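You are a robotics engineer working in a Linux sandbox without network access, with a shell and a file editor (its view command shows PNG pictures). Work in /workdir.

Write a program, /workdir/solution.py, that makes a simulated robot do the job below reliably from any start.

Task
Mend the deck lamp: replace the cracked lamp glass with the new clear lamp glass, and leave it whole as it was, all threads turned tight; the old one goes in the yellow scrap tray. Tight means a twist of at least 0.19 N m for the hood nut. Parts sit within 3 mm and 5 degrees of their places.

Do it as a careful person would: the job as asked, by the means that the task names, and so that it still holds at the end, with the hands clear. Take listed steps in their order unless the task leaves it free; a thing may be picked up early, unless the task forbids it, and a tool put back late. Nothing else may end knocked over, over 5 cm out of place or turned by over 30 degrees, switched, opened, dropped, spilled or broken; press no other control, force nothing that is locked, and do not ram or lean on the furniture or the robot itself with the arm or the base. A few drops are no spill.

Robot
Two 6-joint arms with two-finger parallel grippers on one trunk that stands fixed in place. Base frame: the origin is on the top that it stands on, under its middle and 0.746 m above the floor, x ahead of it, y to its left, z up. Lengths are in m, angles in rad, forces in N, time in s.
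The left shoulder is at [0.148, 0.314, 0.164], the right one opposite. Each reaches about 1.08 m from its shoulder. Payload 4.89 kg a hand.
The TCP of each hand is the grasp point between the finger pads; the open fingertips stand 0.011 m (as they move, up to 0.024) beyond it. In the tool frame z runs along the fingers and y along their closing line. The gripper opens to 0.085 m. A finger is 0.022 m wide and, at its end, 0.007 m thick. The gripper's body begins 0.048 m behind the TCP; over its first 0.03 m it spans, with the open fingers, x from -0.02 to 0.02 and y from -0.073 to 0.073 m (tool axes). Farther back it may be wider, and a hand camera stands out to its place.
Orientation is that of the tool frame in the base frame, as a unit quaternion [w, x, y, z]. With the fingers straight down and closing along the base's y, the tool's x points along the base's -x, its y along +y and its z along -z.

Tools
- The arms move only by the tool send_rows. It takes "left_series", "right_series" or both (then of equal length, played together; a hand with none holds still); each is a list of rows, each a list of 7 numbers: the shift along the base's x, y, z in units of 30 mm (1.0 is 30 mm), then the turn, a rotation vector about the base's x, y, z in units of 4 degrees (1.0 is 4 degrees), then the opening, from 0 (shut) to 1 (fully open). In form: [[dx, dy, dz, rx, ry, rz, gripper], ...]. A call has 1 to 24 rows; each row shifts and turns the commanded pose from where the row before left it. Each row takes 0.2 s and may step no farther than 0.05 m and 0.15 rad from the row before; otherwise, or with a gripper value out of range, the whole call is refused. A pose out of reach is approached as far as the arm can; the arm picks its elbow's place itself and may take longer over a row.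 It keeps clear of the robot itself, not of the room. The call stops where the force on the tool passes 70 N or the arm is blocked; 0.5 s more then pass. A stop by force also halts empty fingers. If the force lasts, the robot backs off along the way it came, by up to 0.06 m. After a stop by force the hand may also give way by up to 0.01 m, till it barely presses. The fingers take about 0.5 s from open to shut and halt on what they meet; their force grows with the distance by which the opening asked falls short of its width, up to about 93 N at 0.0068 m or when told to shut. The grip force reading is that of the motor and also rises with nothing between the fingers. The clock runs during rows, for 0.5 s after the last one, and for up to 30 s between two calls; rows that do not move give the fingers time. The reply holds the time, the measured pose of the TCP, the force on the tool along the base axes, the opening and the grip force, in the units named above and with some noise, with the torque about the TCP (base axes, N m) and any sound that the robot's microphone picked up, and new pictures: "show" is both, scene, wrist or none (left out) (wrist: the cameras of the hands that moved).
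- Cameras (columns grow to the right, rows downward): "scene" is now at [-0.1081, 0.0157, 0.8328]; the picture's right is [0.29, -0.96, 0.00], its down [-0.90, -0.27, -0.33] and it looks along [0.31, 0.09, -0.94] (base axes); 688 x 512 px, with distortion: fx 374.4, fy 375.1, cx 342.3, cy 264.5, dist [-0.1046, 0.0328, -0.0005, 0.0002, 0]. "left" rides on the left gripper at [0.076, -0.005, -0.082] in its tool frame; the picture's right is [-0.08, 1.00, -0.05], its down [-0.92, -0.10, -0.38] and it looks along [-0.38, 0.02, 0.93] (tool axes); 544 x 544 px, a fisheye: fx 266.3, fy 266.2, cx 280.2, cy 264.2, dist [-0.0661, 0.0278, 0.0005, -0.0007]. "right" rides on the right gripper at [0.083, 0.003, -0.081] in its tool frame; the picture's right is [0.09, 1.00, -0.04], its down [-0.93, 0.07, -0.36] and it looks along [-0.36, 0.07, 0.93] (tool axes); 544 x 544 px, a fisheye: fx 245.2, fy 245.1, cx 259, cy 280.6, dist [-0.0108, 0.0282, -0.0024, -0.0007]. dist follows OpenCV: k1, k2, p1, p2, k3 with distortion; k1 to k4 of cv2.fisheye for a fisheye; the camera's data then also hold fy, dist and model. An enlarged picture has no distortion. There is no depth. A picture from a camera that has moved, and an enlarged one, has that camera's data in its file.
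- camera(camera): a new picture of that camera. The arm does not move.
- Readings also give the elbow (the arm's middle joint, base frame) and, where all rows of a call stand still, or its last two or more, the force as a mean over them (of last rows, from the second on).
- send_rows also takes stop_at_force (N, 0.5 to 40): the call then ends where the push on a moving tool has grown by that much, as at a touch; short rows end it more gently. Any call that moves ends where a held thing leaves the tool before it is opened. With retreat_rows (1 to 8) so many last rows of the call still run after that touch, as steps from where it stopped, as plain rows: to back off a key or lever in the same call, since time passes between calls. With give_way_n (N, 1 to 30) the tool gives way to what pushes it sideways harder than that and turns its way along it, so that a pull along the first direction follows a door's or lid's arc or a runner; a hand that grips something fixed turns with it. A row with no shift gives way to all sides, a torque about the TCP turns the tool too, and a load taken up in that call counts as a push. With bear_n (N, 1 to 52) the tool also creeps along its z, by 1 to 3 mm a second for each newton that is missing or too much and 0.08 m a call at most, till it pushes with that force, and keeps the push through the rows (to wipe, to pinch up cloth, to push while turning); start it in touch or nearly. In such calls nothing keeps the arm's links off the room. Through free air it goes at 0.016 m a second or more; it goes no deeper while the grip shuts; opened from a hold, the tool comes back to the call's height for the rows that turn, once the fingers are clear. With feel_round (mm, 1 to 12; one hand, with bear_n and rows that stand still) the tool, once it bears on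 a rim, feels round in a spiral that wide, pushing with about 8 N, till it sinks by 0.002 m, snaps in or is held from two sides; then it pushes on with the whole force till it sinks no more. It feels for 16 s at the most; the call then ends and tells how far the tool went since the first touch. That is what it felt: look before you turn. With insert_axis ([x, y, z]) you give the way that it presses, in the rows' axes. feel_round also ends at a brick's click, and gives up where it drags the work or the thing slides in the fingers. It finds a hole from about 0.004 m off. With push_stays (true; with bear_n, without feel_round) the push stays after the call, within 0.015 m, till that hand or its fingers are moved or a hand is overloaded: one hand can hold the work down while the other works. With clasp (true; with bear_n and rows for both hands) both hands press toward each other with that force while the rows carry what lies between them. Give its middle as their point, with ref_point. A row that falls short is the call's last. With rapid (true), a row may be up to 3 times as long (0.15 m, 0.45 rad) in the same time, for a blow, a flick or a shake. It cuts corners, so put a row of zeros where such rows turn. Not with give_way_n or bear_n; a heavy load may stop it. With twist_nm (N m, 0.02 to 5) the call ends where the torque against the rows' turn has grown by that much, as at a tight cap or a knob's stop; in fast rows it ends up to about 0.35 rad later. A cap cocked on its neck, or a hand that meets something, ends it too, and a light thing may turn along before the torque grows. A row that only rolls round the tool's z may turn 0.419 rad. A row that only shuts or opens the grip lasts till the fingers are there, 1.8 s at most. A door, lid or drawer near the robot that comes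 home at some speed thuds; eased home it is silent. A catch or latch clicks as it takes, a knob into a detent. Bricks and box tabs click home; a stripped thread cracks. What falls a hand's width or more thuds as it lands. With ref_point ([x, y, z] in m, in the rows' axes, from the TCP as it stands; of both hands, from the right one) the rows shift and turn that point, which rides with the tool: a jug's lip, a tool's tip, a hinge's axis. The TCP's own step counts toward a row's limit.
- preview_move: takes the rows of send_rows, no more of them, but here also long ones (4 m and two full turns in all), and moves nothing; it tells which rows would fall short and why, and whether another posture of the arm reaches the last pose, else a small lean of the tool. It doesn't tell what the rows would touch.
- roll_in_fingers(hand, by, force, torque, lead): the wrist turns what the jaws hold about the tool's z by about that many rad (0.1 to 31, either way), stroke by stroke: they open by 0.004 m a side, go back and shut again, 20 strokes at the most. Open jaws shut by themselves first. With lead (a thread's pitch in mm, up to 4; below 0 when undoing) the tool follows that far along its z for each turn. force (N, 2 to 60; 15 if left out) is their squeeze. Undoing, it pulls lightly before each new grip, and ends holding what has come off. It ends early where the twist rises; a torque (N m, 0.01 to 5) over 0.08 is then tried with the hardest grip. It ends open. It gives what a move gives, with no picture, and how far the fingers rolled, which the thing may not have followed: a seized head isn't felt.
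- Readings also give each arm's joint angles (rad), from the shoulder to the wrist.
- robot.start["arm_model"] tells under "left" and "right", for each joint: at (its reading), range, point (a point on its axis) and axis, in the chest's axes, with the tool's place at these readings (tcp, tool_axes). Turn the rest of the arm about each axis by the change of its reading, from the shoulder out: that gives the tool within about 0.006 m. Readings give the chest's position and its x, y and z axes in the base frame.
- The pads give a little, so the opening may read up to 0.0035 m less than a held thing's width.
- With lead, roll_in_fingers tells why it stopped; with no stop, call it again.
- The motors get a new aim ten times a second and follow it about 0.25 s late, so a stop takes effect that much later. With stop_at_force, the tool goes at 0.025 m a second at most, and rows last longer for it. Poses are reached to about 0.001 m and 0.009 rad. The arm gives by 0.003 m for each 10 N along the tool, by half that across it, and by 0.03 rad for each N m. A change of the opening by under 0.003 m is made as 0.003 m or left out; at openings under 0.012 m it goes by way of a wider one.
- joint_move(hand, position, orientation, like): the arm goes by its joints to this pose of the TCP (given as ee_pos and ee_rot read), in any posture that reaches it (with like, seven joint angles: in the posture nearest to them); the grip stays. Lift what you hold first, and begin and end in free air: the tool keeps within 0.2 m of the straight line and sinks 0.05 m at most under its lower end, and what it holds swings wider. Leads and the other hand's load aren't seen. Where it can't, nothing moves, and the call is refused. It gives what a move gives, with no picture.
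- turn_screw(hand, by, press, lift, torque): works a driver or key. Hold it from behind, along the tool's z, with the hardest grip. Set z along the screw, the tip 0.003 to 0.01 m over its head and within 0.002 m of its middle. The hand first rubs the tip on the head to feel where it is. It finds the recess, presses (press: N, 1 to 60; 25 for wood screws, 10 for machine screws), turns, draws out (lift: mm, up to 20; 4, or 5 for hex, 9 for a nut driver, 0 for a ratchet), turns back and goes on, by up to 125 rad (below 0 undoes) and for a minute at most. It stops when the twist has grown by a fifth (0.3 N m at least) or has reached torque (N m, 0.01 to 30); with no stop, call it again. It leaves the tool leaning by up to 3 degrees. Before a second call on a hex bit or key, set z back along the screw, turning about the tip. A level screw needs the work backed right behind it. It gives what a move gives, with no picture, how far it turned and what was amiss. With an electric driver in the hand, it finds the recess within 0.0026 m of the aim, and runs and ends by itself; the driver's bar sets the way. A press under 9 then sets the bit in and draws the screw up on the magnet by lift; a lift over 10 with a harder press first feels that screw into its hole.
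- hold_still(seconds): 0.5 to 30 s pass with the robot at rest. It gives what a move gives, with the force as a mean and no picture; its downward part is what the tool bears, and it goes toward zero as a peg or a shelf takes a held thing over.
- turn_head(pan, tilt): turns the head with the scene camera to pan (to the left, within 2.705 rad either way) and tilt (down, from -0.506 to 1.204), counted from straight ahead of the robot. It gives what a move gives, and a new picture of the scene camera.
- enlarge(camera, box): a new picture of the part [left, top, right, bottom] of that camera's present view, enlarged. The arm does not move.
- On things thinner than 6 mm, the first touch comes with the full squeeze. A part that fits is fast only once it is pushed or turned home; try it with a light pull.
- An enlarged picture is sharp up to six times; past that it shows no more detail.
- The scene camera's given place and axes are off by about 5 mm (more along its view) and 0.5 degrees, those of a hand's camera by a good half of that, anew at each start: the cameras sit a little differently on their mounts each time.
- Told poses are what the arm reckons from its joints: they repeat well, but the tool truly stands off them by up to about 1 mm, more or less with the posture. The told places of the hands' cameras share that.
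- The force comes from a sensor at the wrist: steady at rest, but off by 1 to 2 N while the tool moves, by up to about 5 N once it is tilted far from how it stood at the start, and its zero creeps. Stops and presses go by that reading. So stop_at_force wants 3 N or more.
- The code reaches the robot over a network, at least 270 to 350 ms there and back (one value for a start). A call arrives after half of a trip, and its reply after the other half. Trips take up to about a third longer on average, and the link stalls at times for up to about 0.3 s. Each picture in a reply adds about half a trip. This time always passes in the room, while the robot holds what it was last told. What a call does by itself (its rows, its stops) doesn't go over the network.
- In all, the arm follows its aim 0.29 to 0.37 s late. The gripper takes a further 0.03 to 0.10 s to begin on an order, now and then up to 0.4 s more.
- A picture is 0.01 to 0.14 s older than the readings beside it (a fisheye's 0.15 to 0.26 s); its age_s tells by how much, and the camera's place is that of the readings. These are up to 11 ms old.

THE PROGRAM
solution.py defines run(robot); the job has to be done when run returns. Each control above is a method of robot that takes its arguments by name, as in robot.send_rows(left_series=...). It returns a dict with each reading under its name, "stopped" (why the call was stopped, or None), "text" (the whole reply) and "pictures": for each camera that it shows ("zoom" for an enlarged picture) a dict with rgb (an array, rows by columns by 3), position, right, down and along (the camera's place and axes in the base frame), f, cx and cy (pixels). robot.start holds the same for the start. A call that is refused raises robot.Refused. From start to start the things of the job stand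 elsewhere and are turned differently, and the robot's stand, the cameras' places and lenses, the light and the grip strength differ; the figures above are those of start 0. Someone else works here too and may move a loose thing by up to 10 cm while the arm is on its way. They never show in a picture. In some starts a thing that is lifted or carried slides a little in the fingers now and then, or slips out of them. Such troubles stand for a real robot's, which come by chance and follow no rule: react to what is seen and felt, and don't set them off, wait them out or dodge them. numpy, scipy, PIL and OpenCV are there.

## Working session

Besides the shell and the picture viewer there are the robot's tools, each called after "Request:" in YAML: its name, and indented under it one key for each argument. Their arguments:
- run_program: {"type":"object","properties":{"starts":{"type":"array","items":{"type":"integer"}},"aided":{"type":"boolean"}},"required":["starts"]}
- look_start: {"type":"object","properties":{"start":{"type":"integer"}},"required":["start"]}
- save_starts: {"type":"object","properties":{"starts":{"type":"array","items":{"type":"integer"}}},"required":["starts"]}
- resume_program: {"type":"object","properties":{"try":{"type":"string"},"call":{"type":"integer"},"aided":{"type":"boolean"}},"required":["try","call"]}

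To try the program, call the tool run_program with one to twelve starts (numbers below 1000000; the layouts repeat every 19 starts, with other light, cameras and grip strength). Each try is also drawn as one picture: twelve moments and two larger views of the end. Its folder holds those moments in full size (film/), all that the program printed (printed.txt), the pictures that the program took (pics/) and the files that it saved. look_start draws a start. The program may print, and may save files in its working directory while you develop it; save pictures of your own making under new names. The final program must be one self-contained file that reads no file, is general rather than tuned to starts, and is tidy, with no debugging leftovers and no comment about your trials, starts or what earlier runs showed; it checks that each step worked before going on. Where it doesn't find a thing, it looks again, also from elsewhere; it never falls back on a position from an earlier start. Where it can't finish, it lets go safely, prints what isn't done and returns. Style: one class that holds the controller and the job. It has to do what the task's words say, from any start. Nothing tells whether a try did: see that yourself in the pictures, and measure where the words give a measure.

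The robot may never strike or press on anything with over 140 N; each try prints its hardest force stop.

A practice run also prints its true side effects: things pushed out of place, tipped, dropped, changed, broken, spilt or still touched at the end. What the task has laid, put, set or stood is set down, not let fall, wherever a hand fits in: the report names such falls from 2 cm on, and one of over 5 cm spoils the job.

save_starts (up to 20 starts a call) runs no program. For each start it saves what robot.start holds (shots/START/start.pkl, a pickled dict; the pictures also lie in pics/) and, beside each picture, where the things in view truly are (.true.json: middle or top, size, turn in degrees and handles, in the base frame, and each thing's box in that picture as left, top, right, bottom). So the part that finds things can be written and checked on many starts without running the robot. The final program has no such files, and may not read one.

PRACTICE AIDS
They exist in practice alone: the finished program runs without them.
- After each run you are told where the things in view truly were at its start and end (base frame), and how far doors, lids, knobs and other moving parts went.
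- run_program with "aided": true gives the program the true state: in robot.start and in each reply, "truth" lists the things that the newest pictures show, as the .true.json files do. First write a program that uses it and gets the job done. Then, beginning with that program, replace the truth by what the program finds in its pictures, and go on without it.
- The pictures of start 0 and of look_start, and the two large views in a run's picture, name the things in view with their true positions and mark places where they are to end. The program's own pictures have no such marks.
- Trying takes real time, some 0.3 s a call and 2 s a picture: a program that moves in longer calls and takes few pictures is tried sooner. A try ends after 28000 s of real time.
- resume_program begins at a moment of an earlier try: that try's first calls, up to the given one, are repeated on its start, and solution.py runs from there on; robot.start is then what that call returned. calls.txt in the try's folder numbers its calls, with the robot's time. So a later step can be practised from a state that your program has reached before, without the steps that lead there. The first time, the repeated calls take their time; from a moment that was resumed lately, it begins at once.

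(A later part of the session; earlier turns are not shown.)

```bash
cd /workdir/dev && cat src/30_hand.py
```

```text
    # ---------------------------------------------------------------- the left hand

    def holds(self):
        """Poses in which the left fingertips bear on the tank and leave room for the right hand, the best first."""
        lamp, s = self.lamp(), self.size
        work = [(tip + rise * UP, down(lamp[3] + yaw * DEG)) for tip in self.posts for yaw in range(42, 139, 24) for rise in (.01, .05)]
        work = self.posture("right", np.array([p for p, _ in work]), np.array([R for _, R in work]))
        centres, radii, _ = self.balls("right", work, .034, [])
        other = np.column_stack([centres.reshape(-1, 3), np.tile(radii, len(centres))])
        angles = self.random.uniform([120, 30, 0], [200, 72, 360], (700, 3))
        for scatter in (6, 4, 2, 1, 0):
            azimuth, tilt, roll = angles.T[..., None] * DEG
            z = -np.sin(tilt) * level(azimuth[:, 0]) - np.cos(tilt) * UP
            x = unit(UP - z * z[:, 2:])
            R = np.stack([x, np.cross(z, x), z], -1) @ spin(roll * UP)
            p = lamp[:3] + (.047 * s + .012) * UP + .058 * s * level(azimuth[:, 0]) - z * (tips(0) - .009)
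            good = (tilt[:, 0] < 1.25) & np.all([self.links("left", self.posture("left", p + dz * UP, R))[2] for dz in (-.012, 0, .012)], 0)
            if not good.any():
                return []
            angles, p, R = angles[good], p[good], R[good]
            gaps, tank = self.gaps("left", self.posture("left", p - .012 * UP, R), 0, other=other), 6 + len(self.walls)
            gaps[:, -4:, tank] = 1
            gaps[:, -4:, tank + 1:] += .02
            gaps[:, :, [tank - 2, tank]] += .03
            gaps[:, :, 1] = np.maximum(gaps[:, :, 1], .0085 + .15 * gaps[:, :, 1])
            order = np.argsort(-gaps.min((1, 2)))
            best = angles[order[:10]]
            angles = np.vstack([best, np.repeat(best, 15, 0) + self.random.normal(size=(15 * len(best), 3)) * scatter * [1, 1, 3]])
        return [(p[i], R[i]) for i in order[:40:10] if gaps[i].min() > .004]

    def hold_lamp(self):
        """Presses the lamp on the table with the left fingertips, unless they are doing so."""
        if self.pressing():
            return
        for p, R in self.holds():
            self.let_lamp_go(rest=False)
            self.open(0, "left")
            if not self.travel("left", p + .012 * UP, R, needed=False):
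                continue
            self.shift("left", [0, 0, 0], rest=2)
            self.unloaded = self.force("left")
            if self.shift("left", -.022 * UP, step=.002, stop_at_force=4):
                self.shift("left", [0, 0, 0], rest=8, bear_n=HOLD_FORCE, insert_axis=[0, 0, -1], push_stays=True)
                if self.pressing() and "leant on" not in self.now["text"]:
                    return
        raise RuntimeError("the left hand cannot hold the lamp")

    def pressing(self):
        return self.unloaded is not None and (self.force("left") - self.unloaded)[2] > .55 * HOLD_FORCE

    def let_lamp_go(self, rest=True):
        if self.unloaded is not None:
            self.unloaded = None
            self.shift("left", .026 * UP, step=.004)
            self.anchor("left")
            if rest:
                self.rest("left")

    # ---------------------------------------------------------------- taking and putting

    def grip_point(self, name, pose, R=down(0)):
        """Where the TCP is when a hand with these axes takes a part."""
        depth = self.measure(name, "depth")
        along, inside = (depth, .008) if lies(pose) else (depth / 2, -depth / 2)
        contact = pose[:3] + along * frame(pose)[:, 2] + .006 * abs(R[2, 0]) * UP
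        return contact - (tips(self.measure(name, "width")) - inside) * R[:, 2]

    def hover_point(self, name, pose, R=down(0)):
        p = self.grip_point(name, pose, R)
        return p - (max(top for *_, top in self.pillars(name, pose)) + .042 - p[2]) * R[:, 2]

    def grips(self, name, pose, on_lamp):
        """The hand's axes for taking or putting a part at this pose, the handiest first, and the room that each leaves."""
        leans = LEANS.get(name, [0]) + ([] if on_lamp else [-.2, -.35])
        if lies(pose):
            yaws, leans = pose[3] + np.radians([180, 0]), [0, -.2, -.35]
        elif name == "hood":
            yaws = pose[3] + np.radians([180, 165, 150, 135, 120, 90, 45, 0])
        elif on_lamp:
            yaws = self.lamp()[3] + np.radians([90, 100, 80, 110, 70, 120, 60])
        else:
            yaws = np.radians(sorted(range(-90, 270, 15), key=lambda yaw: abs(yaw - 95)))
        choices = [down(yaw, lean) for lean in leans for yaw in yaws]
        poses = [(point(name, self.facing(name, pose, R), R), R) for R in choices for point in (self.grip_point, self.hover_point)]
        skip = (name, "posts", *self.fitted) if on_lamp else (name,)
        return choices, self.room("right", poses, width=self.measure(name, "width") + .014, load=[], skip=skip).reshape(-1, 2).min(1)

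    def grip_axes(self, name, pose, on_lamp, tried=()):
        """The handiest grip that leaves room enough, unlike those tried."""
        choices, room = self.grips(name, pose, on_lamp)
        if room.max() < -.008:
            raise RuntimeError(f"the hand has no room at the {name}")
        drawbacks = [.01 * sum(np.abs(R - old).max() < .1 for old in tried) + .04 * abs(R[2, 0] - choices[0][2, 0]) for R in choices]
        return choices[(np.where(room < -.008, -1, np.minimum(room, .018)) - drawbacks + 1e-6 * np.arange(len(room))[::-1]).argmax()]

    def facing(self, name, pose, R):
        """A lying part has two like ends: its pose is counted from the one on the side of the hand's camera."""
        if lies(pose) and R[:, 0] @ level(pose[3]) < 0:
            return pose + [*(-self.measure(name, "foot") * level(pose[3])), np.pi, 0, 0, 0]
        return pose

    def drag_clear(self, name):
        """Draws a nut or a lying glass away from what stands beside it, with the fingertips astride its top."""
        pose, ways = self.loose[name], level(np.radians(range(0, 360, 15)))
        x, y, _, top = self.pillars(name, pose)[0]
        others = np.array([q for key, group in self.things().items() if key != name for q in group])
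        space = sum((cdist([x, y] + far * ways[:, :2], others[:, :2]) - others[:, 2]).min(1) for far in (.01, .03))
        away, width = ways[space.argmax()], .35 * self.measure(name, "width")
        axis = pose[3] if lies(pose) else np.arctan2(away[1], away[0])
        p = np.array([x, y, top + tips(width)]) + .008 * (level(axis) @ away) * level(axis)
        choices = [down(axis), down(axis + np.pi)]
        self.open(width)
        if self.travel("right", p + .012 * UP, choices[self.room("right", [(p, R) for R in choices], skip=[name]).argmax()], False):
            if self.shift("right", -.022 * UP, step=.002, stop_at_force=4):
                self.shift("right", .03 * away, step=.003, bear_n=5)
                self.aim["right"] = self.pose()
                pose[:3] += .03 * away
            self.shift("right", .03 * UP, step=.005)

    def surround(self, name):
        """Finds a part from above and lowers the open fingers around it; returns its pose."""
        tried, empty = [], []
        for _ in range(7):
            on_lamp, guess = name in self.fitted, self.place(name)
            if not on_lamp and (name in NUTS or lies(guess)) and self.grips(name, guess, False)[1].max() < .002 * len(tried):
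                self.drag_clear(name)
            self.open(self.measure(name, "width") + .014)
            R = self.grip_axes(name, self.place(name), on_lamp, tried)
            guess = self.facing(name, self.place(name), R)
            shape, turn = self.shape(name, lies(guess)), .3 if lies(guess) else .15 * (name == "hood")
            self.travel("right", self.hover_point(name, guess, R), R)
            pose = self.find(shape, guess, [.012, .012, .009, turn])
            if pose is None:
                empty.append(guess)
                self.sight_lamp_again() if on_lamp else self.search(name, guess, empty)
                continue
            self.note(name, pose)
            R = R if lies(pose) else self.grip_axes(name, pose, on_lamp, tried)
            p, above = self.grip_point(name, pose, R), self.hover_point(name, pose, R)
            self.travel("right", above + .008 * R[:, 2], R)
            if not self.line("right", p, R, step=.005, stop_at_force=5) and np.linalg.norm(self.pose()[0] - p) < .003:
                seen = self.find(shape, pose, [.003, .003, .002, turn / 5])
                if seen is not None:
                    return seen
            else:
                tried.append(R)
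            self.line("right", above)
        raise RuntimeError(f"the fingers do not get around the {name}")

    def note(self, name, pose):
        """Keeps where a part was seen; a part on the lamp tells where the lamp is."""
        if name not in self.fitted:
            self.loose[name] = pose
        elif name in NUTS:
            self.posts[NUTS.index(name), :2] = pose[:2]
        else:
            self.posts[:, :2] += pose[:2] - self.lamp()[:2]

    def close(self, name, squeeze):
        self.squeeze["right"] = squeeze
        return self.row(width=self.measure(name, "width"))

    def lift(self, name, pose):
        """Grips the part between the fingers and lifts it; returns whether it came along."""
        on_lamp = name in self.fitted
        self.send("right", [self.close(name, .005)])
        p, R = self.pose()
        if name != "hood":
            pose = np.array([*pose[:3], np.arctan2(R[1, 0], R[0, 0]), *pose[4:]])
        rise = self.seat(name)[2] + self.measure(name, "free") - pose[2] if on_lamp else .008
        if not self.holding() or self.shift("right", rise * UP, step=.003, stop_at_force=4 if name in NUTS else 14):
            self.line("right", p, step=.003, stop_at_force=10)
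            self.open(self.measure(name, "width") + .01)
            return False
        self.fitted.discard(name)
        self.loose.pop(name, None)
        self.held = name, R.T @ (pose[:3] - p), R.T @ frame(pose)
        self.load["right"] = [(*(self.held[1] + self.held[2] @ [0, y, z]), r) for y, z, r in self.measure(name, "balls")]
        self.shift("right", (.045 if on_lamp and "glass" in name else .012) * UP, step=.012)
        return True

    def tool_pose(self, goal, yaw):
        """The pose of the tool at which the held part stands upright at the goal, with this yaw."""
        _, offset, axes = self.held
        R = spin(yaw * UP) @ axes.T
        return goal[:3] - R @ offset, R

    def carry(self, goal, yaw, rise):
        """Brings the held part above a goal; returns whether it is still in the fingers."""
        p, R = self.tool_pose(goal, yaw)
        return self.holding() and self.travel("right", p + rise * UP, R) and self.sight_held()

    def lower(self, goal, yaw, rise):
        """Lowers the held part till it bears, slowly from this height on; returns how far above the goal it ends."""
        p, R = self.tool_pose(goal, yaw)
        self.line("right", np.array([*p[:2], self.pose()[0][2]]), R)
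        if not self.line("right", p + rise * UP, R, step=.005, stop_at_force=4):
            self.shift("right", -(rise + .004) * UP, step=.0015, stop_at_force=4)
        return self.pose()[0][2] - p[2]

    def release(self, leave=True):
        """Opens the fingers; returns where the part is by the hand's reckoning."""
        name, offset, axes = self.held
        p, R = self.pose()
        pose = np.array([*(p + R @ offset), Rotation.from_matrix(R @ axes).as_euler("ZXY")[0], 0, 0, self.size])
        self.held = None
        self.open(self.measure(name, "width") + .01)
        if leave:
            self.line("right", np.array([*p[:2], self.hover_point(name, pose)[2]]), step=.012)
        return pose

    def free_points(self, name):
        """Places for a part on the bare table that are in nobody's way, those near the lamp first."""
        space = ndimage.distance_transform_edt(self.bare)[::4, ::4].ravel() * CELL
        points = GRID[::4, ::4].reshape(-1, 3) + self.table * UP
        pillars = np.array([q for key, group in self.things().items() for q in np.array(group) + [0, 0, .03 * ("glass" in key), 0]])
        space = np.min([space, (cdist(points[:, :2], pillars[:, :2]) - pillars[:, 2]).min(1),
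                        (points @ self.leaflet[:, :3].T - self.leaflet[:, 3]).max(1)], 0)
        points = points[(space > (.09 if name == "hood" else .05)) & (points[:, 0] > .1) & (points[:, 1] < self.posts[1, 1])]
        return points[np.argsort(np.linalg.norm(points - self.posts[0], axis=1))]

    def free_spot(self, name):
        """A pose on the bare table at which the held part can be set down."""
        points = self.free_points(name) + self.measure(name, "foot") * UP
        for some in np.array_split(points, len(points) // 40 + 1):
            goal = self.reachable(name, some, [150, 120] if name == "hood" else [90], .025)
            if goal is not None:
                return goal
        raise RuntimeError(f"there is no room to lay down the {name}")

    def tray_spot(self, name):
        """A pose for a part near the middle of the tray, out of the sweep of the right shoulder."""
        points = GRID[np.linalg.norm(GRID[..., :2] - self.tray.mean((0, 1)), axis=-1) < .08]
        depth = np.array([self.in_tray(point) for point in points])
        cost = .1 * np.linalg.norm(points[:, :2] - cv2.minEnclosingCircle(self.tray)[0], axis=1) - depth
        cost += 2 * np.maximum(.215 - np.linalg.norm((points - SHOULDER["right"])[:, :2], axis=1), 0)
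        points = points[np.argsort(cost)][:np.count_nonzero(depth > .04)] + (self.table + .004 + self.measure(name, "foot")) * UP
        goal = self.reachable(name, points[::3], [90, 120, 60], .018, ("tray",))
        if goal is None:
            raise RuntimeError("the tray is out of reach")
        return goal

    def in_tray(self, point):
        """How far inside the tray's rim a point is."""
        return cv2.pointPolygonTest(self.tray * 1000, (float(point[0] * 1000), float(point[1] * 1000)), True) / 1000

    def reachable(self, name, points, yaws, margin, skip=()):
        """The first pose of the held part at these points for which the arm has room, or None."""
        turn = Rotation.from_matrix(down(0) @ self.held[2]).as_euler("ZXY")[0]
        goals = np.array([[*point, yaw * DEG + turn, 0, 0, self.size] for point in points for yaw in yaws])
        if not len(goals):
            return None
        poses = [self.tool_pose(goal[:3] + dz * UP, goal[3]) for goal in goals for dz in (-.006, .05)]
        good = self.room("right", poses, width=self.measure(name, "width") + .014, load=[], skip=skip).reshape(-1, 2).min(1) > margin
        return goals[good.argmax()] if good.any() else None

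    def lay_down(self, name):
        """Sets the held part on the table, or the cracked glass in the tray; returns whether it got there."""
        scrap = name == "cracked glass"
        for attempt in range(5):
            goal = self.tray_spot(name) if scrap else self.free_spot(name)
            if not self.carry(goal, goal[3], .055 if scrap else .025):
                return False
            if not scrap or attempt > 1 or self.over_tray(goal):
                if abs(self.lower(goal, goal[3], .006)) < .0035:
                    self.loose[name] = self.release()
                    return True
                self.shift("right", .05 * UP)
            if not self.rest("right"):
                return False
            self.map_table()
        raise RuntimeError(f"the {name} cannot be set down")

    def stand_up(self, name):
        """Sets down a part that was taken lying, with the hand leaning so far that it settles on its foot."""
        height, lean = (.024, .96) if name in NUTS else (self.measure(name, "foot") + self.measure(name, "depth") + .008, 1.32)
        lean, width = min(lean, np.pi / 2 + np.arcsin(self.pose()[1][2, 0])), self.measure(name, "width") + .01
        points, choices = self.free_points(name)[::3] + height * UP, []
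        from_above = np.minimum(self.room("right", [(p, down(np.pi / 2)) for p in points], width=width, load=[]), .03)
        for R in (down(yaw * DEG, lean) for yaw in range(0, 360, 20)):
            gaps = self.gaps("right", self.posture("right", points, R), width=width, load=[])
            gaps[:, 35:, 4 + len(self.walls)] = 1
            room = np.minimum(gaps.min((1, 2)), from_above)
            swing = abs(self.posture("right", points[room.argmax()], R)[0] - self.stance("right")[0])
            if room.max() > .012:
                choices.append((.008 * swing - room.max(), points[room.argmax()], R))
        for _, p, R in sorted(choices, key=lambda choice: choice[0]):
            if self.travel("right", p + .025 * UP, R, needed=False):
                if self.shift("right", -.04 * UP, step=.002, stop_at_force=4):
                    return
            if not self.holding():
                return
        raise RuntimeError(f"the {name} cannot be stood up")

    def over_tray(self, goal):
        """Whether the hand's camera shows the tray around a goal, or its two unhidden corners where they were."""
        known, R = self.tray, self.pose()[1]
        if not self.spot_tray(self.picture("right")):
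            return False
        diagonals = R[:2, :2] @ [[.7, .7], [.7, -.7]]
        moved_by = np.abs((self.tray @ diagonals).max(0) - (known @ diagonals).max(0)).max()
        there, self.tray = self.in_tray(goal) > .035 or moved_by < .02, known
        return there

    def put_on(self, name):
        """Puts the held part on the lamp; returns whether it got there."""
        ends = [NUTS.index(name)] if name in NUTS else [0, 1] if name == "hood" else []
        slack = .0095 * self.size if name in NUTS else .0015
        for attempt in range(7):
            R = self.grip_axes(name, self.seat(name), True)
            turn = 0 if name == "hood" else Rotation.from_matrix(R @ self.held[2]).as_euler("ZXY")[0] - self.lamp()[3]
            rise = .052 if name in NUTS else .06
            if not self.carry(self.seat(name), self.lamp()[3] + turn, rise):
                return False
            if not self.sight_lamp(ends):
                self.sight_lamp_again()
                continue
            goal = self.seat(name)
            goal[:3] += .0008 * (attempt > 1) * level(attempt * 2.5)
            left = self.lower(goal, goal[3] + turn, self.measure(name, "free"))
            if left < slack and self.holding():
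                self.release(leave=name not in NUTS)
                self.fitted.add(name)
                return True
            self.shift("right", (rise - left) * UP, step=.006)
        raise RuntimeError(f"the {name} does not go on the lamp")

    def recover(self, name, lost):
        """Finds a part that left the fingers at this pose: back on its seat, or else on the table."""
        if np.linalg.norm((lost - self.seat(name))[:2]) < .07:
            self.fitted.add(name)
            guess = self.seat(name) + [0, 0, .005, 0, 0, 0, 0]
            R = self.grip_axes(name, guess, True)
            self.travel("right", self.hover_point(name, guess, R) + .02 * UP, R)
            if self.find(self.shape(name), guess, [.005, .005, .008, .1 * (name == "hood")], least=.5) is not None:
                return
        self.search(name, lost)

    def bring(self, name, put, prepare=None):
        """Takes a part and puts it somewhere; looks for it again if it is lost on the way or has to be taken anew."""
        for _ in range(8):
            pose = prepare(name) if prepare and name in self.fitted else self.surround(name)
            if not self.lift(name, pose):
                continue
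            if lies(pose):
                self.stand_up(name)
            elif put != self.lay_down and self.pose()[1][2, 0] < -.17:
                self.lay_down(name)
            elif put(name):
                return
            if self.held:
                self.recover(name, self.release())
        raise RuntimeError(f"the {name} could not be moved")

    # ---------------------------------------------------------------- the nuts

    def turning_room(self, name, yaws):
        """Whether the open hand has room around a nut on the lamp, for each of these yaws."""
        poses = [(self.grip_point(name, self.seat(name)), down(yaw)) for yaw in yaws]
        return self.room("right", poses, width=.036, load=[], skip=("posts", *self.fitted)) > .003

    def swing(self, name):
        """The yaws between which the hand that is around a nut can turn, the lower one first."""
        for least in (30 * DEG, 10 * DEG):
            R, ends = self.aim["right"][1], []
            for step in (-6 * DEG, 6 * DEG):
                yaws = np.arctan2(-R[1, 0], -R[0, 0]) + step * np.arange(18)
                clear = self.turning_room(name, yaws) & ((yaws - self.lamp()[3] - np.pi / 2) / step < 8.2)
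                rows = [self.row(turn=step * UP)] * (np.r_[clear[1:], False].argmin() + 1)
                while len(rows) > 1 and "right hand would fall short" in self.call("preview_move", right_series=rows):
                    rows.pop()
                ends.append(yaws[len(rows) - 1])
            if ends[1] - ends[0] > least:
                return np.array(ends)
            self.surround_anew(name)
        raise RuntimeError(f"the hand has no room to turn the {name}")

    def surround_anew(self, name):
        self.shift("right", .03 * UP, step=.005)
        return self.surround(name)

    def jolted(self):
        """Whether the right hand has met something hard or has been pushed off its aim."""
        met = any(word in (self.now.get("stopped") or "") for word in ("limit", "blocked"))
        return met or np.linalg.norm(self.pose()[0] - self.aim["right"][0]) > .0035

    def sight_nut(self, name, pose):
        """Opens the fingers around a nut on its post and returns its pose; after a jolt, they come down on it anew."""
        jolted = self.jolted()
        self.open(self.measure(name, "width") + (.014 if jolted else .008))
        seen = None if jolted else self.find(NUT, pose, [.004, .004, .003])
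        if seen is None:
            seen = self.surround_anew(name)
        self.note(name, seen)
        return seen

    def wind_back(self, name, pose, yaw):
        """Rows that open the fingers and take them to this yaw, centred on the nut."""
        here, axes = self.aim["right"]
        turn = Rotation.from_matrix(down(yaw) @ axes.T).as_rotvec()
        roll = axes[:, 2] * (turn @ axes[:, 2])
        count = int(np.linalg.norm(roll) / .41) + 1
        self.squeeze["right"] = 0.0
        rows = [self.row(width=self.measure(name, "width") + .008)] + [self.row(turn=roll / count)] * count
        rest = Rotation.from_matrix(down(yaw) @ (spin(roll) @ axes).T).as_rotvec()
        return rows + [self.row(shift=self.grip_point(name, pose) - here, turn=rest)]

    def turn(self, name, pose, rounds, step=None, squeeze=.0045, push=0.0, **limit):
        """Turns a nut up its thread by strokes, slowly if given a step; returns its pose and whether it resisted."""
        self.hold_lamp()
        yaws = self.swing(name)
        angle = np.clip(2 * np.pi * rounds, -np.ptp(yaws), np.ptp(yaws))
        lead, count = PITCH * angle / (2 * np.pi), int(abs(angle) / (step or .41)) + 1
        for _ in range(round(rounds * PITCH / lead)):
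            rows = self.wind_back(name, pose, yaws.mean() - angle / 2) + [self.close(name, squeeze)]
            stroke = [self.row(shift=bool(step) * (lead - push) / count * UP, turn=angle / count * UP)] * count
            if step:
                stopped = self.send("right", rows) or self.send("right", stroke, **limit)
            else:
                stopped = self.send("right", rows + stroke)
            pose, resisted = pose + [0, 0, lead, 0, 0, 0, 0], "torque" in stopped or self.now["right_wrist_torque"][2] > .1
            if resisted or "reach" in stopped or self.jolted():
                break
        return self.sight_nut(name, pose), resisted

    def unscrew(self, name):
        """Breaks a nut loose and turns it till it rises no more; returns its pose, with the fingers around it."""
        self.hold_lamp()
        pose = self.surround(name)
        for squeeze in (.005, .0065, .012, .012):
            if pose[2] - self.seat(name)[2] < .002:
                pose = self.turn(name, pose, .125, step=.035, squeeze=squeeze)[0]
            for _ in range(14):
                before = pose[2]
                pose = self.turn(name, pose, 1.1)[0]
                if pose[2] - before < .4 * PITCH:
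                    break
            if pose[2] - self.seat(name)[2] > .003:
                self.send("right", self.wind_back(name, pose, self.swing(name).mean()))
                return pose
        raise RuntimeError(f"the {name} does not come off")

    def screw_down(self, name):
        """Runs the nut between the fingers down its thread and tightens it."""
        pose = self.seat(name)
        pose[2] += self.pose()[0][2] - self.grip_point(name, pose)[2]
        pose = self.sight_nut(name, pose)
        first, tries = pose[2], 0
        for _ in range(30):
            left = (pose[2] - self.seat(name)[2]) / PITCH
            if left > 2 and first - pose[2] < .4 * PITCH:
                pose, resisted = self.turn(name, pose, -.3, step=.075, push=.0005, twist_nm=.15)
            elif left > .8:
                pose, resisted = self.turn(name, pose, -min(left - .55, 1.1))
            else:
                pose, resisted = self.turn(name, pose, -.3, step=.075, twist_nm=.15)
            if resisted and pose[2] - self.seat(name)[2] > .002:
                pose = self.turn(name, pose, .3, step=.075)[0]
            elif resisted:
                pose, tries = self.tighten(name, pose), tries + 1
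                if name in self.tight or tries == 3:
                    break
        self.line("right", self.hover_point(name, pose), step=.012)

    def tighten(self, name, pose, times=2):
        """Turns a nut till the wrist has felt it tight so many times; returns its pose."""
        yaw, felt = self.swing(name) @ [.35, .65], 0
        self.tight.discard(name)
        for stroke in [self.roll_tight] * 3 + [self.inch_tight, self.roll_tight, self.inch_tight]:
            self.hold_lamp()
            self.send("right", self.wind_back(name, pose, yaw))
            if stroke(name):
                self.tight.add(name)
                felt += 1
            pose = self.sight_nut(name, pose)
            if felt == times:
                break
        return pose

    def roll_tight(self, _):
        """One stroke that ends at the twist aimed at; returns whether it did."""
        stopped = self.call("roll_in_fingers", hand="right", by=.3, force=30, torque=TWIST)["stopped"]
        self.aim["right"] = self.pose()
        return "torque asked" in (stopped or "")

    def inch_tight(self, name):
        """One stroke for pads that slip: small steps with the hardest grip; returns whether the twist got high enough."""
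        zero, most = self.now["right_wrist_torque"][2], 0.0
        self.send("right", [self.close(name, .012)])
        for _ in range(12):
            if self.shift("right", [0, 0, 0], -1.7 * DEG * UP) or self.jolted():
                return False
            most = max(most, self.now["right_wrist_torque"][2] - zero)
            if most > (TIGHT + TWIST) / 2:
                break
        return most >= TIGHT
```

```bash
cd /workdir/dev && cat src/40_job.py; cat mk.py
```

```text
    # ---------------------------------------------------------------- the job

    @staticmethod
    def perch(heading):
        """The left arm stretched upward at this heading."""
        return np.array([heading, np.interp(heading, [-1, 0, 1.2, 2.3], [.12, .2, .2, 0]), *REST["left"][2:]])

    def follow(self, hand, chain):
        """Takes an arm through postures that need no route."""
        if self.send(hand, self.rows_along(hand, [self.posture(hand, *self.aim[hand]), *chain])):
            raise RuntimeError(f"the {hand} arm is blocked")
        self.anchor(hand)

    def free_shoulder(self):
        """If the left shoulder all but touches the lamp, lifts the forearm alone and then turns the shoulder away."""
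        stance, turns = self.stance("left"), np.outer([0, -.35, .35], np.eye(6)[0])

        def room():
            return self.gaps("left", stance + turns)[:, :16, 6 + len(self.walls):].min((1, 2))

        if room()[0] < .015:
            self.scan_for_glass()
            slope = sum(self.now["left_joint angles"][1:4])
            arc = .392 * np.array([[0, np.sin(a), np.cos(a), 0, 0, 0] for a in np.linspace(slope, min(slope, 1.2), 5)])
            chain = stance + arc[1:] - arc[0]
            self.follow("left", [*chain, chain[-1] + turns[room().argmax()]])

    def raise_arms(self):
        """Lifts the hands up and a little ahead, so that no upper arm leans back onto what stands beside it."""
        with suppress(RuntimeError):
            self.set_lamp(self.spot_lamp())
        if self.posts is not None:
            self.free_shoulder()
        for hand, goal in (("left", self.perch(self.stance("left")[0])), ("right", REST["right"])):
            chain = np.array([self.stance(hand)] * 2 + [goal])
            chain[0, 1:3] = np.maximum(chain[0, 1:3], [.26, .48])
            chain[1, 1:3] = goal[1:3]
            self.follow(hand, chain)

    def sweep_room(self, heading=REST["left"][0], skip=()):
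        """The least clearance from what the raised left arm draws nearer to in turning to this heading."""
        gaps = self.gaps("left", np.linspace(self.stance("left"), self.perch(heading), 80), skip=skip).min(1)
        return gaps.min(0)[gaps.min(0) < gaps[0] - .0005].min(initial=1)

    def swing_left(self, margin):
        """Turns the raised left arm to its rest, or else from the lamp the other way; returns whether it is at rest."""
        others = np.arange(2.3, self.stance("left")[0], -.05) if "clear glass" in self.loose else []
        for heading in (REST["left"][0], *others):
            if self.sweep_room(heading) > margin:
                self.follow("left", [self.perch(heading)])
                break
        return np.abs(self.stance("left") - REST["left"]).max() < .03

    def scan_for_glass(self):
        """Notes where the clear glass stands, if the scene camera shows it."""
        for dx, dy in ((0, .15), (.1, .25)):
            pose, fit = self.scan("clear glass", self.lamp() + [dx, dy, 0, 0, 0, 0, 0], .13)
            if fit >= .42:
                self.loose["clear glass"] = pose
                return

    def survey_lamp(self):
        self.open(.05)
        for _ in range(3):
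            self.set_lamp(self.spot_lamp())
            scene = self.picture("scene")
            self.spot_leaflet(scene)
            self.spot_tray(scene)
            self.scan_for_glass()
            self.swing_left(.014)
            done = self.calibrate()
            self.open(.05)
            self.rest("right")
            if done:
                seen = self.find(WHOLE_LAMP, self.lamp(), [.025, .025], "scene", .3)
                if seen is not None:
                    self.mount["scene"][:3] += np.array([scene[key] for key in AXES]) @ (self.lamp() - seen)[:3]
                return
        raise RuntimeError("the nuts are not to be seen clearly")

    def make_way(self):
        """Swings the left arm round, after moving what its shoulder would meet."""
        for _ in range(4):
            self.rest("right")
            self.scan_for_glass()
            if self.swing_left(.003):
                return
            self.map_table()
            if self.sweep_room(skip=["clear glass"]) > .003:
                self.bring("clear glass", self.lay_down)
            else:
                self.shift_lamp()
        raise RuntimeError("the left arm has no room to swing round")

    def shift_lamp(self):
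        """Sets the lamp down a little farther from the left shoulder."""
        posts, choices = self.posts, []
        others = np.array([q for key, group in self.things().items() if key in ("mast", "tray", "clear glass") for q in group])
        for far in (.008, .014, .02, .026):
            for angle in np.radians(range(-120, 1, 15)):
                self.posts = posts + far * level(angle)
                beside = (np.linalg.norm(others[:, :2] - self.lamp()[:2], axis=1) - others[:, 2]).min() - .081 * self.size
                worth = min(self.sweep_room(skip=["clear glass"]), .012) + min(beside, .006)
                worth += .007 * self.turning_room(NUTS[0], self.lamp()[3] + np.radians(range(42, 139, 6))).mean()
                choices.append((worth - .15 * far, far, angle))
        self.posts = posts
        _, far, angle = max(choices)
        pose = self.surround("hood")
        self.send("right", [self.close("hood", .007)])
        self.shift("right", .007 * UP, step=.002)
        self.shift("right", far * level(angle), step=.005, stop_at_force=8)
        self.shift("right", -.011 * UP, step=.0015, stop_at_force=8)
        moved_by = (self.pose()[0] - pose[:3]) * [1, 1, 0]
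        self.open(self.measure("hood", "width") + .014)
        self.line("right", self.hover_point("hood", pose) + moved_by, step=.012)
        self.posts = posts + moved_by
        if not self.sight_lamp():
            raise RuntimeError("the lamp is not where it was set down")

    def map_table(self):
        for pan in (None, 0.0, -.5, .5):
            if pan is not None:
                self.lenses["scene"] = self.call("turn_head", pan=pan, tilt=1.2)["pictures"]["scene"]
            scene = self.picture("scene")
            self.bare = ndimage.binary_closing(coloured(scene, self.table, 110, 45, .1))
            if self.spot_tray(scene):
                return scene
        raise RuntimeError("the tray is not to be seen")

    def survey_table(self):
        self.rest("right")
        self.spot_leaflet(self.map_table())
        self.search("clear glass", self.lamp() + [0, .15, 0, 0, 0, 0, 0])

    def remove(self, name):
        self.bring(name, self.lay_down, self.unscrew if name in NUTS else None)

    def check_scrap(self):
        name = "cracked glass"
        for _ in range(3):
            self.rest("right")
            self.let_lamp_go()
            self.map_table()
            if self.find(GLASS, self.loose[name], [.008, .008, .003], "scene", .45) is None:
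                self.search(name, self.loose[name])
            if self.in_tray(self.middle(name, self.loose[name])) > .025:
                return
            self.remove(name)
        raise RuntimeError(f"the {name} does not stay in the tray")

    def fit(self, name):
        """Puts the glass or the hood on the lamp and sees that it sits right."""
        for _ in range(3):
            self.bring(name, self.put_on)
            pose = self.find(self.shape(name), self.seat(name), [.006, .006, .008, .05 * (name == "hood"), .06, .06], count=10000)
            if pose is None:
                self.search(name, self.seat(name))
            elif (np.abs(pose - self.seat(name)) < [.0025, .0025, .002, .06, .04, .04, 1]).all():
                return
        raise RuntimeError(f"the {name} does not sit right")

    def fasten(self, name):
        self.hold_lamp()
        self.bring(name, self.put_on)
        self.screw_down(name)

    def try_nut(self, name):
        """Feels that a nut is still tight."""
        pose = self.tighten(name, self.surround(name), 1)
        if name in self.tight:
            self.line("right", self.hover_point(name, pose), step=.012)
        else:
            self.screw_down(name)

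    def withdraw(self):
        self.rest("right")
        self.let_lamp_go()

    def steps(self):
        return [("raise the arms", self.raise_arms),
                ("find the lamp", self.survey_lamp),
                ("swing the left arm aside", self.make_way),
                ("find the tray and the clear glass", self.survey_table),
                *((f"take off the {name}", partial(self.remove, name)) for name in (*NUTS, "hood", "cracked glass")),
                ("see the cracked glass in the tray", self.check_scrap),
                *((f"put on the {name}", partial(self.fit, name)) for name in ("clear glass", "hood")),
                *((f"screw on the {name}", partial(self.fasten, name)) for name in NUTS),
                (f"try the {NUTS[0]} once more", partial(self.try_nut, NUTS[0])),
                ("take the hands away", self.withdraw)]

    def let_go(self):
        """Sets down what the right hand holds and lifts both hands clear."""
        def empty_hand():
            if self.held and not self.lay_down(self.held[0]):
                self.release()

        def lift_hand():
            if self.held:
                self.shift("right", (self.table - self.pose()[0][2]) * UP, step=.004, stop_at_force=4)
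            self.open(self.width["right"] + .008)
            self.shift("right", .06 * UP, step=.005, stop_at_force=8)

        for action in (empty_hand, lift_hand, partial(self.let_lamp_go, rest=False)):
            with suppress(RuntimeError, self.robot.Refused):
                action()

    def run(self):
        steps = self.steps()
        for i, (_, step) in enumerate(steps):
            try:
                step()
            except (RuntimeError, self.robot.Refused) as trouble:
                self.let_go()
                print(f"Stopped: {trouble}. Not done: {'; '.join(title for title, _ in steps[i:])}.")
                return
        slack = " and the ".join(name for name in NUTS if name not in self.tight)
        print(f"Not done: the {slack} did not feel tight." if slack else "The lamp is mended and the cracked glass is in the tray.")


def run(robot):
    LampJob(robot).run()
import sys,glob,argparse,py_compile
a=argparse.ArgumentParser(); a.add_argument('--final',action='store_true'); a.add_argument('--state'); a.add_argument('--first',type=int,default=0); a.add_argument('--last',type=int,default=99); a.add_argument('--extra'); a=a.parse_args()
s=''.join(open(f).read() for f in sorted(glob.glob('/workdir/dev/src/*.py')))
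if not a.final:
    s+=open('/workdir/dev/devlayer.py').read()+f"FIRST,LASTSTEP={a.first},{a.last}\nSTATE={open(glob.glob(a.state)[0]).read() if a.state else ''!r}\n"
    if a.extra: s+=open(a.extra).read()
open('/workdir/solution.py','w').write(s); compile(s,'solution.py','exec'); print(s.count('\n'),'lines')
```

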